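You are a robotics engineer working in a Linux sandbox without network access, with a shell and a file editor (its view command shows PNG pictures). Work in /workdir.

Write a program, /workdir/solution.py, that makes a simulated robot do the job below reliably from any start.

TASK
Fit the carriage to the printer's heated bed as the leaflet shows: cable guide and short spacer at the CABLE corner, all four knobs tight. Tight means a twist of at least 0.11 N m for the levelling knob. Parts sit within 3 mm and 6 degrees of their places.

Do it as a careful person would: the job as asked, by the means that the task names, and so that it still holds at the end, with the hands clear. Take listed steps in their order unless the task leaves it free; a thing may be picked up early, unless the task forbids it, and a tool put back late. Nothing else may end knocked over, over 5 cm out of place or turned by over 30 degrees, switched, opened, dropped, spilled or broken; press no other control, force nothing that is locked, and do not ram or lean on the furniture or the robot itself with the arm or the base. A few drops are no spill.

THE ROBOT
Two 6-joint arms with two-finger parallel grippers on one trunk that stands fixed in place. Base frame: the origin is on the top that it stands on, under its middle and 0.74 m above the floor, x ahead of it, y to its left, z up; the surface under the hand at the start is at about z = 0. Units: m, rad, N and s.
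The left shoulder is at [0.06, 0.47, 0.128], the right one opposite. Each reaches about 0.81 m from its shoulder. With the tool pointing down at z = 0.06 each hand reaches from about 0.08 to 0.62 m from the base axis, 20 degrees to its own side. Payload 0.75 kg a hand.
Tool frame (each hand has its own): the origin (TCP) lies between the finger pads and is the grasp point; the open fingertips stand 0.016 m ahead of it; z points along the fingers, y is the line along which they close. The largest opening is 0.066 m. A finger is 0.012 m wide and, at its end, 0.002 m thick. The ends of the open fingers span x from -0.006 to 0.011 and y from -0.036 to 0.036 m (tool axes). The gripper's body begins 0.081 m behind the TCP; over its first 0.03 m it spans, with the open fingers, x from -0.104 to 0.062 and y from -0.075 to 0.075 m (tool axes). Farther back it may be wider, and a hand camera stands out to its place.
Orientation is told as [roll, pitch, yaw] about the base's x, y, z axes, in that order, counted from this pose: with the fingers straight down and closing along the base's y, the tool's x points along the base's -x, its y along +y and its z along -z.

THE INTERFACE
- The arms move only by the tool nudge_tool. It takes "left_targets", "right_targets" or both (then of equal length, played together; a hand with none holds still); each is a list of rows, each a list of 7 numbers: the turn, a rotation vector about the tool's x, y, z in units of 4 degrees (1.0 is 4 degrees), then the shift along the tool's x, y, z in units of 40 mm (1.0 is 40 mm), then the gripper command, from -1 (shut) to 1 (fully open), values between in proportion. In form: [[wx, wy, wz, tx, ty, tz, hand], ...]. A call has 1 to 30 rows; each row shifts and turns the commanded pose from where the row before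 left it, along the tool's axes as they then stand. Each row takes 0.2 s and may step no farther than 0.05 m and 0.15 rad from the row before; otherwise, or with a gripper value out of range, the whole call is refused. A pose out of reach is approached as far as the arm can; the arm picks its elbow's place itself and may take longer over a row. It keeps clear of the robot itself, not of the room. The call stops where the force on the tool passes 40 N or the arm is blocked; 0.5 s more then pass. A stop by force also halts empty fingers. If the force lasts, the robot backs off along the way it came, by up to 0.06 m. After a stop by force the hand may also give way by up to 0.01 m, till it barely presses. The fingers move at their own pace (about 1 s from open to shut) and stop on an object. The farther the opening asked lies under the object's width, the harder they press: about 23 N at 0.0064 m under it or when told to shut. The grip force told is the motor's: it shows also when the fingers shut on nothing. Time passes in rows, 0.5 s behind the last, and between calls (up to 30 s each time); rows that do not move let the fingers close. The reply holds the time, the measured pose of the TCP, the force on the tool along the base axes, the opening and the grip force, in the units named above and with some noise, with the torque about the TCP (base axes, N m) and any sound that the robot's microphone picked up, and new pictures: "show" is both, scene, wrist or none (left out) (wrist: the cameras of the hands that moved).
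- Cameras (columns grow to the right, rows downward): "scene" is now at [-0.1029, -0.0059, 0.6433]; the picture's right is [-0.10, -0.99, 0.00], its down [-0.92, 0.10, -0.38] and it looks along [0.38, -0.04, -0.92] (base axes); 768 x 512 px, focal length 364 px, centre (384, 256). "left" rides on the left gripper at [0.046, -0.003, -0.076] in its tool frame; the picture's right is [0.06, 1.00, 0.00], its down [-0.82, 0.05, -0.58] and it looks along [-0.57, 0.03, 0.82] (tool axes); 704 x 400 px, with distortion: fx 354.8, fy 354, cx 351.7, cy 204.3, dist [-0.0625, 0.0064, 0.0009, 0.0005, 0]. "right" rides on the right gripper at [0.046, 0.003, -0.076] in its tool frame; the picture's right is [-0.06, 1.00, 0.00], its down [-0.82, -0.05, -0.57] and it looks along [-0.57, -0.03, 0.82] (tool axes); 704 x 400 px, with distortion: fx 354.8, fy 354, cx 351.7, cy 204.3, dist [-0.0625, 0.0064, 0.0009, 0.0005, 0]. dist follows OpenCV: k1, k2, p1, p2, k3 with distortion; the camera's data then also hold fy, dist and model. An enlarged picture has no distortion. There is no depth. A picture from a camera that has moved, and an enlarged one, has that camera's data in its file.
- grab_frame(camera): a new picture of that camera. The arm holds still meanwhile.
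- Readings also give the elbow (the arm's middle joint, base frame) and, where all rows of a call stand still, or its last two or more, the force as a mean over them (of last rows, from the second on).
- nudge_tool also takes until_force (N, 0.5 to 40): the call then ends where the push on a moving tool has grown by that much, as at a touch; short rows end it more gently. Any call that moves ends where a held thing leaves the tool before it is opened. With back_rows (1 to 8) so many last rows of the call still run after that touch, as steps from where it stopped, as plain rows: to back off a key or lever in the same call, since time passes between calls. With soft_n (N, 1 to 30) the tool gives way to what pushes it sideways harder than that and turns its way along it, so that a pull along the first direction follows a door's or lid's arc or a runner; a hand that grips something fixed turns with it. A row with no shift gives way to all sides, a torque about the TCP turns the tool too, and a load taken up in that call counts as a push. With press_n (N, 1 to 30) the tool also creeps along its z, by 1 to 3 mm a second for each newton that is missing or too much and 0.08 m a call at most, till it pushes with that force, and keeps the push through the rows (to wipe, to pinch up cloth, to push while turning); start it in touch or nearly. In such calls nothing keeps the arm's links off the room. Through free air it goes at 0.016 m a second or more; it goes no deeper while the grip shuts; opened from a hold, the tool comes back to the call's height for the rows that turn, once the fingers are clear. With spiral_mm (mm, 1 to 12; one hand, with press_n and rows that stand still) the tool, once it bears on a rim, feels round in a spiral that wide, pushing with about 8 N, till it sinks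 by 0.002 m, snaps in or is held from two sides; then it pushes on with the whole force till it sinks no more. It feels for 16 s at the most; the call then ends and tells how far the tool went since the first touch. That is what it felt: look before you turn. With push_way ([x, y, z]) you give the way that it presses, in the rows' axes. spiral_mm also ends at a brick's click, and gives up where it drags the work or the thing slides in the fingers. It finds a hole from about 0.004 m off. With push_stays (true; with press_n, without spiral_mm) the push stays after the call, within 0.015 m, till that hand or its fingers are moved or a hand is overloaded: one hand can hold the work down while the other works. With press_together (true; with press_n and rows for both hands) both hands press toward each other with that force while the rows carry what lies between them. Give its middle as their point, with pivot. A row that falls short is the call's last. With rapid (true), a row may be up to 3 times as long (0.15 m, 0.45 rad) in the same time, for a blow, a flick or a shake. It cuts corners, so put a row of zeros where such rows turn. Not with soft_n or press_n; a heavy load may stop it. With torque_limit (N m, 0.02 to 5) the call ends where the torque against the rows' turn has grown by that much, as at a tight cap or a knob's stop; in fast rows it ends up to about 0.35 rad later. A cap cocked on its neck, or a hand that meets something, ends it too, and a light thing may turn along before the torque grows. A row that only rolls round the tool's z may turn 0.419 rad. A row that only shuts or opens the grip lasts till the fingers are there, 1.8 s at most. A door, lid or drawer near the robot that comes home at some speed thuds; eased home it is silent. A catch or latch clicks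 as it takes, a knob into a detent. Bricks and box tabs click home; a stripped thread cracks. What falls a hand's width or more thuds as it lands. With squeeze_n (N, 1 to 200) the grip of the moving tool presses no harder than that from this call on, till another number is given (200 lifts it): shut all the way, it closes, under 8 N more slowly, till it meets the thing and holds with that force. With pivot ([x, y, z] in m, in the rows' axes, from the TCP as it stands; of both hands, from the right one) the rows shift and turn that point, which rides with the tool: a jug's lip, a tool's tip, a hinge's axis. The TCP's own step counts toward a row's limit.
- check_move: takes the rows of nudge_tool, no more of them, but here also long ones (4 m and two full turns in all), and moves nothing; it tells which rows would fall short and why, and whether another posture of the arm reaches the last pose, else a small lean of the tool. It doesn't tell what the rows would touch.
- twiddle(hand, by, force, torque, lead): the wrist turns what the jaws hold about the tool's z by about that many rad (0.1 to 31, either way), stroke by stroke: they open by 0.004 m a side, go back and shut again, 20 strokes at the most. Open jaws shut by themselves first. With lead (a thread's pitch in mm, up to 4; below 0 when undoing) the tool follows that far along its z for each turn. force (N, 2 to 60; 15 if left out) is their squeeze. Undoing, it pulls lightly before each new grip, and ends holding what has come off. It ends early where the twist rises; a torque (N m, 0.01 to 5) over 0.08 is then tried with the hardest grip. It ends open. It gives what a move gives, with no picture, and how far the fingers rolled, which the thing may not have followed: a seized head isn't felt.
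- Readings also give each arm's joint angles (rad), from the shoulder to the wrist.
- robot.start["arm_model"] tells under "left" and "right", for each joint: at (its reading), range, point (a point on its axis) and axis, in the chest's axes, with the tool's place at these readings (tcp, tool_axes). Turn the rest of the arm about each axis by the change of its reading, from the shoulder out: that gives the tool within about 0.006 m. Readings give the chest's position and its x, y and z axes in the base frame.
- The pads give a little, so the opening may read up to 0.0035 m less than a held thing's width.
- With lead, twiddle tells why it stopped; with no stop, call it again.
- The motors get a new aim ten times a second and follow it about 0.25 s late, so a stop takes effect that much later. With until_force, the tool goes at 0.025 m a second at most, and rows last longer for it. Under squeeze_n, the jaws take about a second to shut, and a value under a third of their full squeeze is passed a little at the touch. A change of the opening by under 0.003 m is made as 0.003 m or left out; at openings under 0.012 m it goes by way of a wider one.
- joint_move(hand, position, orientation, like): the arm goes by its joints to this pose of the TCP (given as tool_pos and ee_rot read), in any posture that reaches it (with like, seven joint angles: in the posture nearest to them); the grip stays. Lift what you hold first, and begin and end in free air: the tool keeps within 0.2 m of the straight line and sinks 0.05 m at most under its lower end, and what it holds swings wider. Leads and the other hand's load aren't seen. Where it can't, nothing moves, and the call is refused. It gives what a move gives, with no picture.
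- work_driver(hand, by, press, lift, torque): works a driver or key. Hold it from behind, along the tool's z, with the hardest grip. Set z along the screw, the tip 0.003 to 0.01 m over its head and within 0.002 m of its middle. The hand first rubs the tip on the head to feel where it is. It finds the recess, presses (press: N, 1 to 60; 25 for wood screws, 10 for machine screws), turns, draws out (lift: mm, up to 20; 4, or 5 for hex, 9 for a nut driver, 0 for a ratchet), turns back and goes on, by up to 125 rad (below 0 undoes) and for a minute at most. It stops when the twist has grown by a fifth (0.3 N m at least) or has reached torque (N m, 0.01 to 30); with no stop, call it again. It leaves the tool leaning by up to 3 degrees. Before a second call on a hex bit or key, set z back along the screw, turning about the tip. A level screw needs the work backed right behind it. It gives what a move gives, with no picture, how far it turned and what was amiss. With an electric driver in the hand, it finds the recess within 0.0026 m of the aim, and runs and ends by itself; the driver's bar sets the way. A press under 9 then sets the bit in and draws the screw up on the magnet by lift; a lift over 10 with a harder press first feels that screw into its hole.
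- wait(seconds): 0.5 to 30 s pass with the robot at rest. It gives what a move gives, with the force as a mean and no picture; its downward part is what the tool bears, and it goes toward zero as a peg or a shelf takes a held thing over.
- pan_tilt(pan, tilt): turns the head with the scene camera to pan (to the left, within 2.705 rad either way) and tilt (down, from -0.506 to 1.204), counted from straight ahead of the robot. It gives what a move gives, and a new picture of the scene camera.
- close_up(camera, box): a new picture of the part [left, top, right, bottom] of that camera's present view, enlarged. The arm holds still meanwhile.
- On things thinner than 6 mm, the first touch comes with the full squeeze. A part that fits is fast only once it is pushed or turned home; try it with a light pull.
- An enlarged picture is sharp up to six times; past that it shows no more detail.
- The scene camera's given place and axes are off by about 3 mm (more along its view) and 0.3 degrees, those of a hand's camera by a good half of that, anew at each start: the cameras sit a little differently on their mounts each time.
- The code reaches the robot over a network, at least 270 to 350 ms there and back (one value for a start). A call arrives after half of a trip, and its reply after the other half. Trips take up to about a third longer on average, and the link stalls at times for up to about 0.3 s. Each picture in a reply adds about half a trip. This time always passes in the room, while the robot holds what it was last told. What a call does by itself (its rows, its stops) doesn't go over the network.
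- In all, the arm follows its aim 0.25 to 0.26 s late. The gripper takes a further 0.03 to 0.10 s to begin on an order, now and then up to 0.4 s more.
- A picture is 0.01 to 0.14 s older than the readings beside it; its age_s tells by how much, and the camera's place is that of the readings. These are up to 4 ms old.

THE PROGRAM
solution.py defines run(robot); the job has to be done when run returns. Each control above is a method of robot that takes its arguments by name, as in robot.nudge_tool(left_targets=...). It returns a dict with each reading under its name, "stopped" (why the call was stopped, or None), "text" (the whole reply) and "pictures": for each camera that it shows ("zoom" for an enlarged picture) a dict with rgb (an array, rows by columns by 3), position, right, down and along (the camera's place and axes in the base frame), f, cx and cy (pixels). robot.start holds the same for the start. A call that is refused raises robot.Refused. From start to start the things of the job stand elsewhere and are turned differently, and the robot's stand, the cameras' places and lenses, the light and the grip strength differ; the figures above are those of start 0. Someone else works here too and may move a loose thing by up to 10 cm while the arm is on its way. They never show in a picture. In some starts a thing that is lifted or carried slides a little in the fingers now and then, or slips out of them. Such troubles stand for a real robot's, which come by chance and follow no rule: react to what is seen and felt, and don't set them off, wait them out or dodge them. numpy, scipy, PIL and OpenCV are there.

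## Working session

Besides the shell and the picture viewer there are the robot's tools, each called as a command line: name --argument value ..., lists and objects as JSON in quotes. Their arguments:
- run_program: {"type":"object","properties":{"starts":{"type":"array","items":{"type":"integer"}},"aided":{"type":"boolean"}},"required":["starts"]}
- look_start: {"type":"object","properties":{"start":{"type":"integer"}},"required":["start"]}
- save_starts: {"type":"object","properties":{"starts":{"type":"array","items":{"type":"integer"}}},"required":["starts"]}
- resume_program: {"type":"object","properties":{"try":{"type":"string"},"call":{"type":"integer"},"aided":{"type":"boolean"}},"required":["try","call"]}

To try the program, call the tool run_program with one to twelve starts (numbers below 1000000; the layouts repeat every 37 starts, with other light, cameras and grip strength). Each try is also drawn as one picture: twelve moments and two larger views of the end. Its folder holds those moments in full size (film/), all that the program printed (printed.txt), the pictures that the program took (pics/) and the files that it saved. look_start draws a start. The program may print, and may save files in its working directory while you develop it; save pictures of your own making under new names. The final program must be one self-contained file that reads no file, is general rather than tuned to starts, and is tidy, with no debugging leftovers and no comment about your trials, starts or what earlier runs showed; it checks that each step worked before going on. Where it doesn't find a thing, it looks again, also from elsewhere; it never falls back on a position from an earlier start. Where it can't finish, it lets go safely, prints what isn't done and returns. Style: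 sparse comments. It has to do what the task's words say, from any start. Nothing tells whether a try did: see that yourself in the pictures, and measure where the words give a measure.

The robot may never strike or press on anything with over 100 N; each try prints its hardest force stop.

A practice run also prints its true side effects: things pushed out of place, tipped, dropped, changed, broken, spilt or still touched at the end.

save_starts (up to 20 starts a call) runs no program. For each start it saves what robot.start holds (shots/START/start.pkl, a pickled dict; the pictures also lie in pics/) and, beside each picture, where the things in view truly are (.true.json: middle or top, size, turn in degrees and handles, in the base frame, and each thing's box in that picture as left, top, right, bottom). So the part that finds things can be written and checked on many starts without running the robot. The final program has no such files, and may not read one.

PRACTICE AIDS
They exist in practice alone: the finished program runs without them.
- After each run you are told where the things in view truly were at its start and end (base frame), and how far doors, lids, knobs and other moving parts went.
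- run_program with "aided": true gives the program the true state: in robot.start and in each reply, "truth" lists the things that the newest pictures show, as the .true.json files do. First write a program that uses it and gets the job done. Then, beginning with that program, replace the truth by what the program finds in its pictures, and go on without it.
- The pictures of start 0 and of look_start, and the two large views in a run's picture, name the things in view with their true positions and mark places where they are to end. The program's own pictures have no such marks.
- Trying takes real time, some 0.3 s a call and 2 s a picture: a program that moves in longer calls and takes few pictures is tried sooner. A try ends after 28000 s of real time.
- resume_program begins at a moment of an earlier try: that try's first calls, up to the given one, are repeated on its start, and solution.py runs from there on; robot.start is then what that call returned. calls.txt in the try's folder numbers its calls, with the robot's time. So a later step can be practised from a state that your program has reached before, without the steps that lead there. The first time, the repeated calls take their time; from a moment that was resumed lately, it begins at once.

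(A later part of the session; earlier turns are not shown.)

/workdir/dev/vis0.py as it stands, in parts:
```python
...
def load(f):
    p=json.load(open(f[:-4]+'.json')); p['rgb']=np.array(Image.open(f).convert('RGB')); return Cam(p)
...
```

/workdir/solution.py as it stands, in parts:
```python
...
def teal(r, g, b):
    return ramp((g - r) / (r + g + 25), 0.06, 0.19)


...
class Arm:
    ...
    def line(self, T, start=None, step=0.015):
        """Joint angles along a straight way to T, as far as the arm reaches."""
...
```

View /tmp/guide_chk.png

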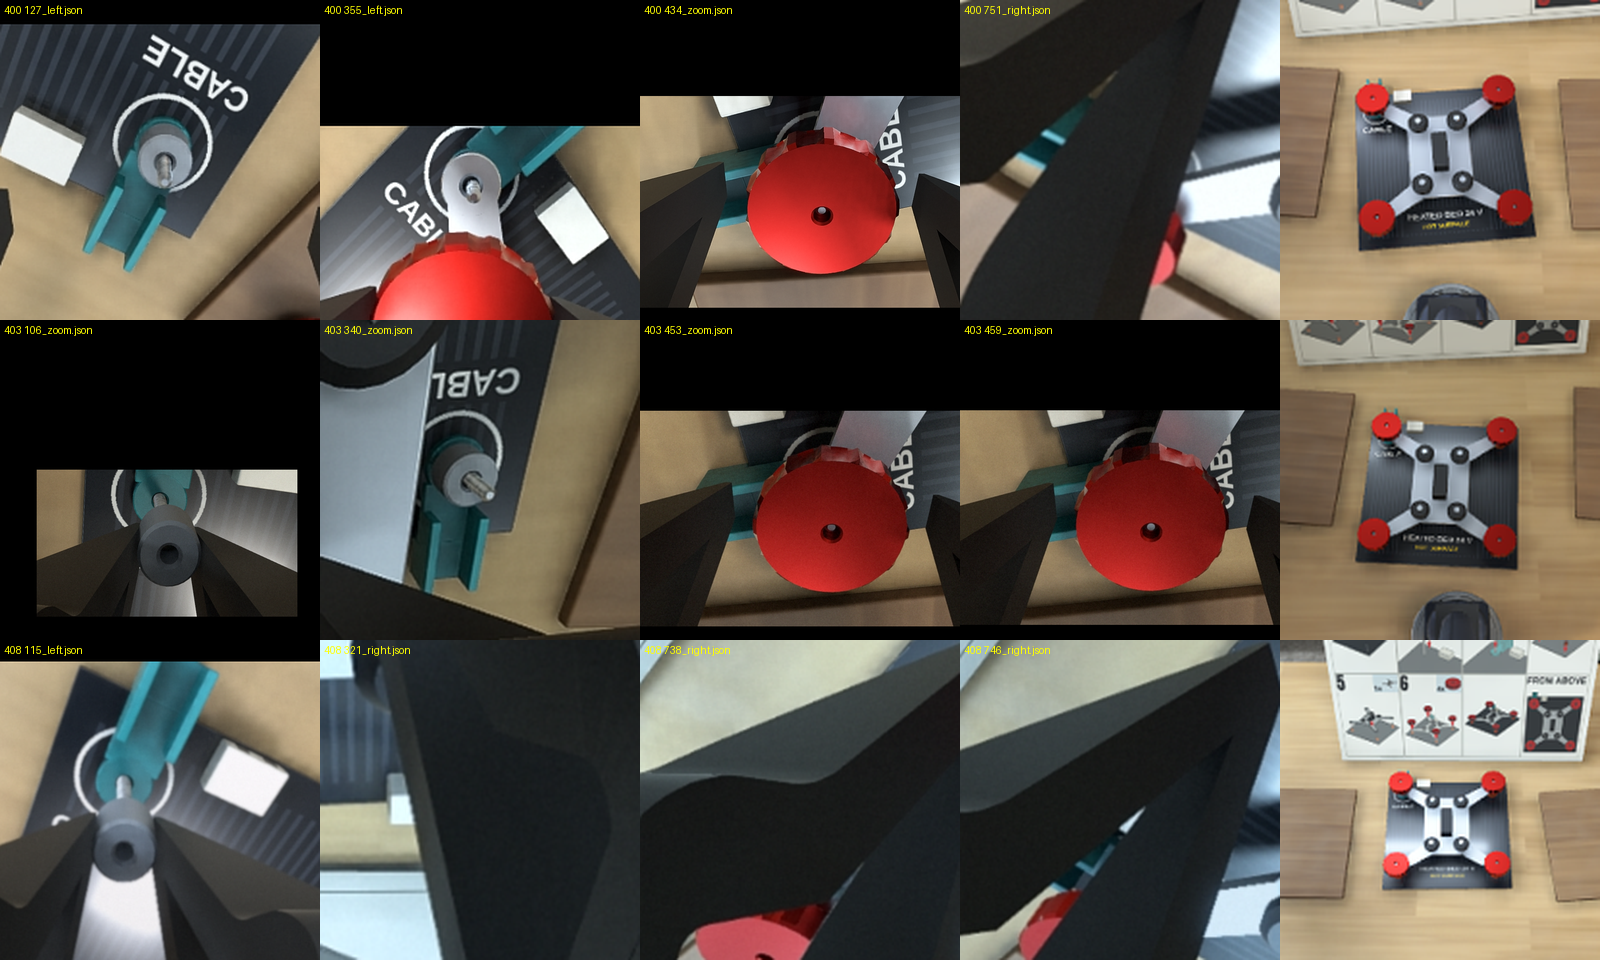

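```bash
cd /workdir && cat > /tmp/chk2.py <<'EOF'
import json, glob, numpy as np, cv2
ends = {400:((0.205,0.013),-85,['434','359']),403:((0.192,0.02),-93,['459','384']),408:((0.295,0.025),-89,['457','367'])}
rows=[]
for s,(c,yaw,names) in ends.items():
    a=np.radians(yaw); R=np.array([[np.cos(a),-np.sin(a)],[np.sin(a),np.cos(a)]])
    tiles=[]
    for n in names[::-1]:
        j=glob.glob(f'runs/035_start{s}/pics/{n}_*.json')[0]; d=json.load(open(j)); im=cv2.imread(j[:-5]+'.png')
        g=np.mgrid[0:700,0:700].astype(float); sc=0.00016
        bx=-0.075+(g[1]-350)*sc; by=0.08-(g[0]-350)*sc
        P=np.dstack([c[0]+R[0,0]*bx+R[0,1]*by,c[1]+R[1,0]*bx+R[1,1]*by,bx*0+0.008])-np.array(d['position'])
        z=P@np.array(d['along']); f=d.get('f',d.get('fx'))
        x,y=P@np.array(d['right'])/z,P@np.array(d['down'])/z
        if d.get('dist') is not None:
            r2=x*x+y*y; k=1+d['dist'][0]*r2+d['dist'][1]*r2*r2; x,y=x*k,y*k
        out=cv2.remap(im,(f*x+d['cx']).astype('f4'),(f*y+d['cy']).astype('f4'),cv2.INTER_LINEAR)
        grey=cv2.cvtColor(out,cv2.COLOR_BGR2GRAY); grey=cv2.createCLAHE(3,(4,4)).apply(grey)
        segs=cv2.createLineSegmentDetector().detect(grey)[0][:,0]
        A=out.astype(int); teal=cv2.dilate(((A[...,1]-A[...,2]>14)&(A[...,0]-A[...,2]>14)&(A[...,1]>0.85*A[...,0])).astype('u1'),np.ones((5,5)))
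        G,B=[],[]
        for x0,y0,x1,y1 in segs:
            L=np.hypot(x1-x0,y1-y0); ang=(np.degrees(np.arctan2(x1-x0,y1-y0))+90)%180-90
            if L<28 or abs(ang)>14: continue
            t=teal[int((y0+y1)/2),int((x0+x1)/2)]
            (G if t else B).append((round(float(ang),1),int(L)))
            cv2.line(out,(int(x0),int(y0)),(int(x1),int(y1)),(0,255,255) if t else (255,0,255),1)
        print(s,n,'guide',G,'\n      bed',sorted(B,key=lambda b:-b[1])[:8])
        tiles.append(cv2.resize(out,(520,520),interpolation=cv2.INTER_AREA))
    rows.append(np.vstack(tiles))
cv2.imwrite('/tmp/guide_chk2.png',np.hstack(rows))
EOF
python3 /tmp/chk2.py; cat runs/035_start407/printed.txt; cmp solution.py runs/035_start400/solution.py && echo same; grep -n "not where it was seen" -B14 solution.py | head -70
```

```text
400 359 guide [(-0.0, 97), (-0.3, 60), (1.6, 41), (-0.5, 68), (0.0, 173), (-0.4, 71), (-0.5, 88), (1.2, 30)] 
      bed [(-9.6, 247), (-9.3, 211), (-5.5, 173), (-0.3, 153), (-0.7, 105), (-0.8, 81), (0.0, 75), (-0.2, 72)]
400 434 guide [(0.2, 53), (-0.7, 63), (-0.9, 68), (-0.1, 60), (-0.2, 47)] 
      bed [(-13.3, 253), (-8.4, 215), (-9.9, 202), (0.9, 168), (0.0, 146), (-0.0, 145), (0.0, 145), (0.2, 95)]
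403 384 guide [(6.7, 74), (6.8, 33), (7.0, 66), (6.7, 53), (6.1, 32), (6.5, 74), (5.6, 59), (7.4, 47), (8.9, 33), (6.3, 36)] 
      bed [(4.2, 162), (1.6, 122), (1.4, 115), (2.3, 75), (-7.7, 73), (2.7, 60), (5.2, 60), (7.1, 52)]
403 459 guide [(3.6, 51), (5.8, 51), (4.0, 62), (4.5, 32)] 
      bed [(9.2, 189), (-5.1, 154), (0.1, 142), (1.7, 121), (-5.1, 102), (0.4, 96), (4.8, 94), (-5.1, 89)]
408 367 guide [(5.1, 175), (4.3, 36), (5.5, 95), (4.2, 68), (6.1, 58), (3.6, 62), (3.5, 33), (3.3, 66), (4.4, 33), (3.5, 32)] 
      bed [(4.6, 322), (5.8, 108), (4.7, 97), (6.8, 79), (2.7, 66), (3.4, 61), (4.8, 54), (4.1, 51)]
408 457 guide [(4.6, 158), (5.0, 38), (5.0, 67), (4.8, 38), (4.3, 37)] 
      bed [(4.9, 174), (4.8, 172), (4.8, 170), (4.7, 169), (4.8, 168), (4.7, 167), (0.3, 161), (4.8, 155)]
The carriage is fitted and all four knobs are tight.
same
1311-            T, agreed = max(others + [(T, agreed + 0.1)], key=lambda fit: fit[1])
1312-        if agreed < 0.4:
1313-            raise Trouble(f"the {kind.name} has shifted in the fingers")
1314-        arm.held = arm.mount @ T
1315-
1316-    def spot(self, arm, kind, T, doubt):
1317-        """The pose of a part that lies within doubt of T, as the hand sees it."""
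1318-        middle = kind.middle(T)
1319-        view = arm.look(at(inv(arm.tool()), middle), 200 + 6000 * (kind.shape.radius + doubt))
1320-        found, merit = fit_part(view, kind, inv(view.pose) @ T, 0.003, (0.004, 0.1), tinted=False)
1321-        found = view.pose @ found
1322-        if doubt > 0.005 or merit < 0.6:
1323-            found, merit = recognise(view, kind, T)
1324-            if merit < 0.62:
1325:                raise Trouble(f"the {kind.name} is not where it was seen")
```

View /tmp/guide_chk2.png

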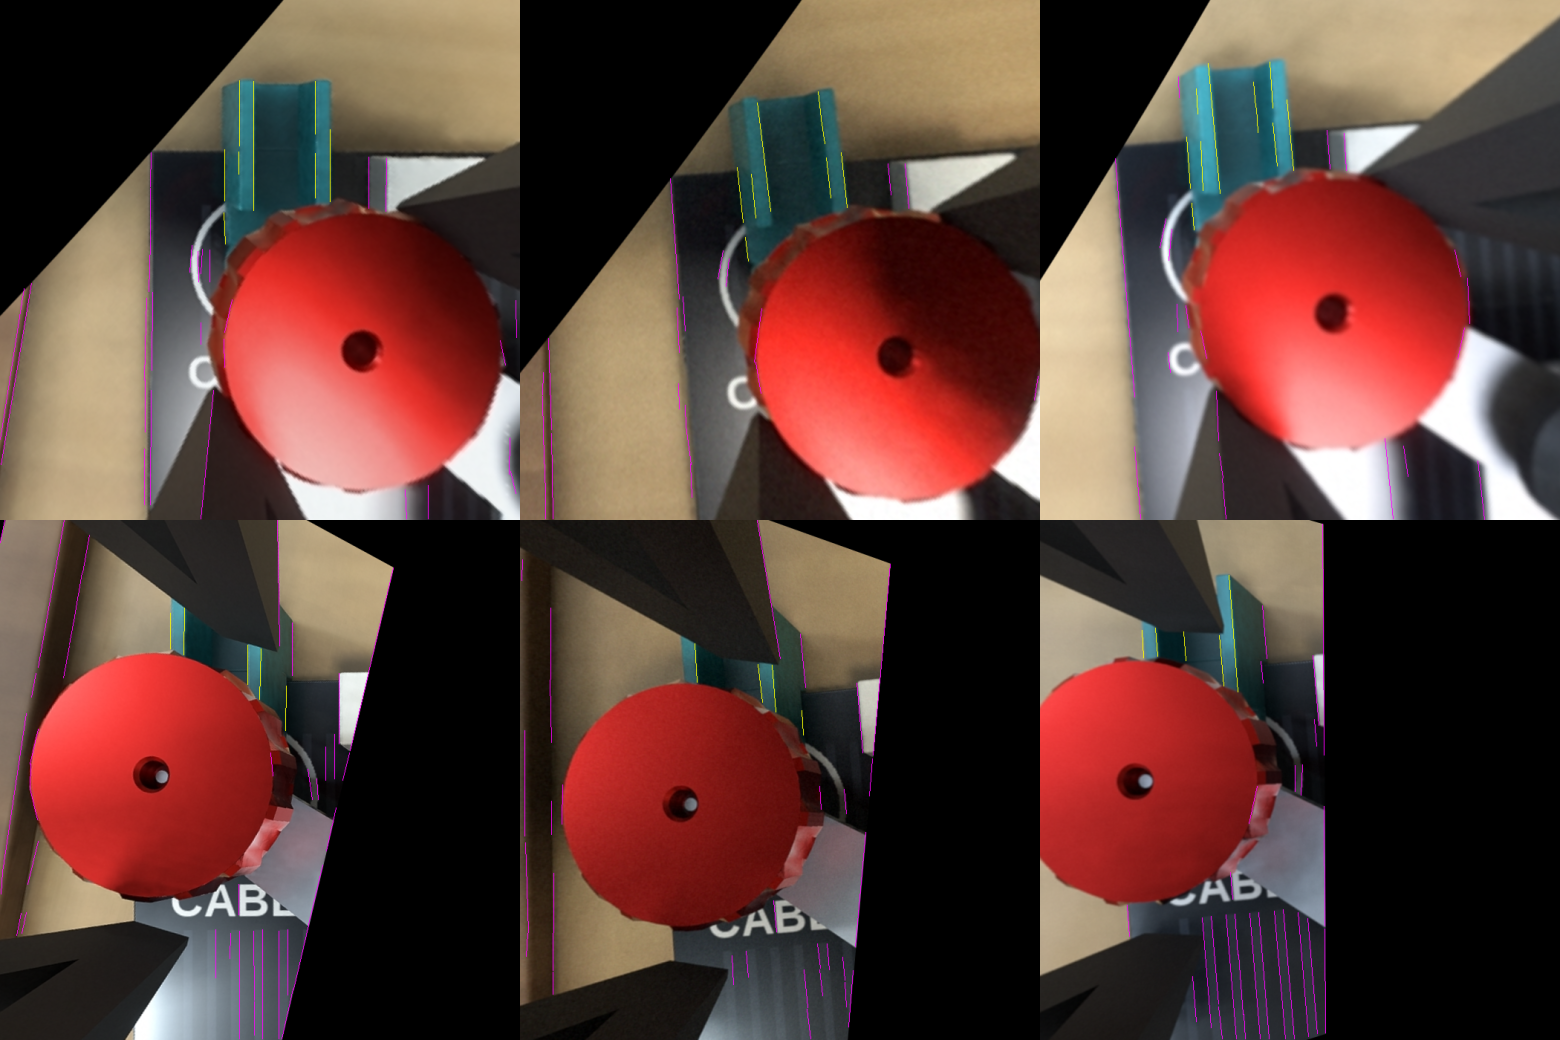

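View /workdir/runs/035_start407/film.png

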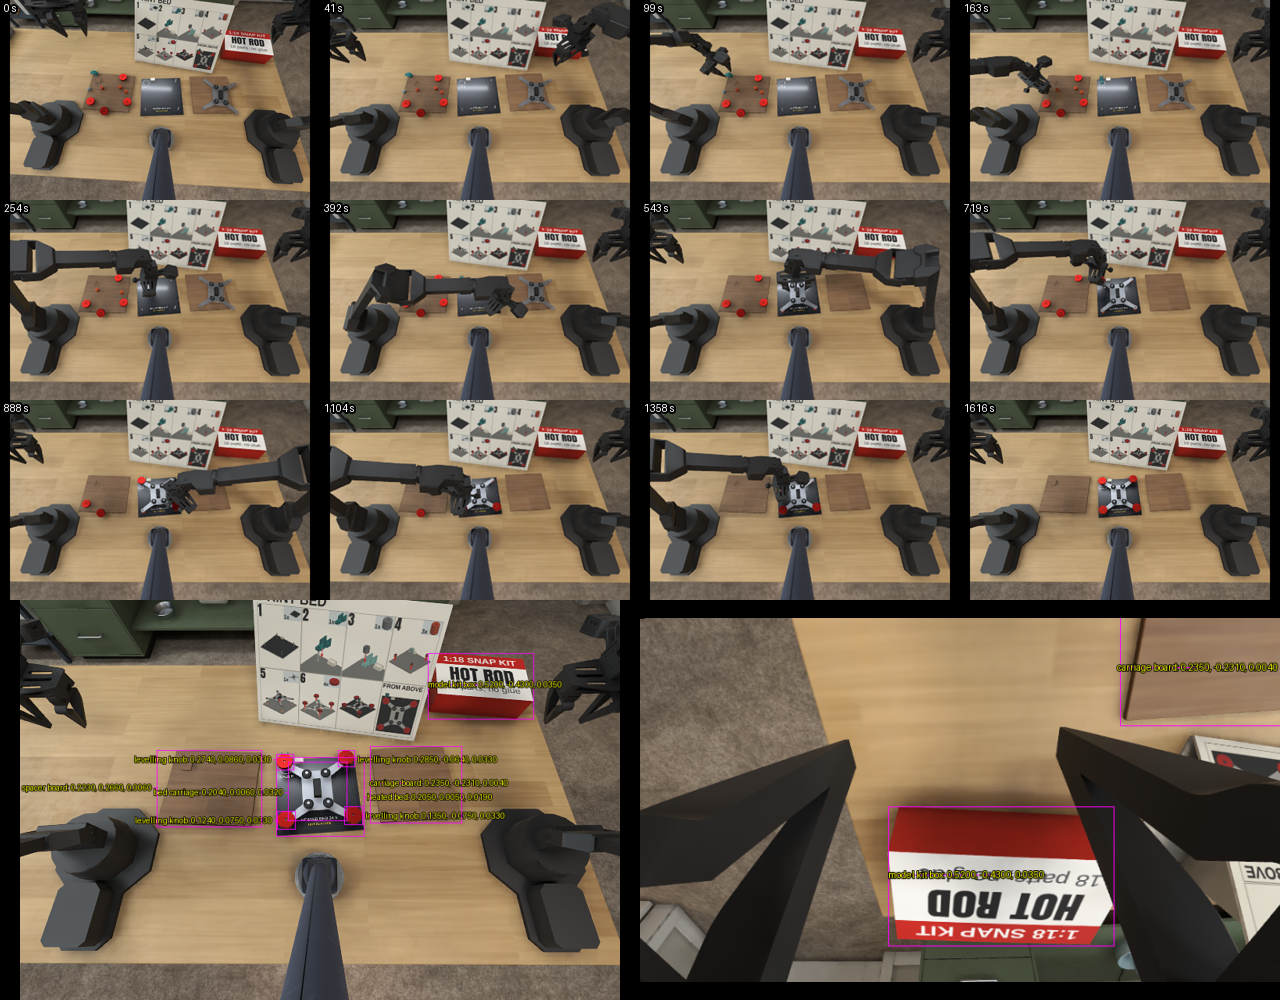

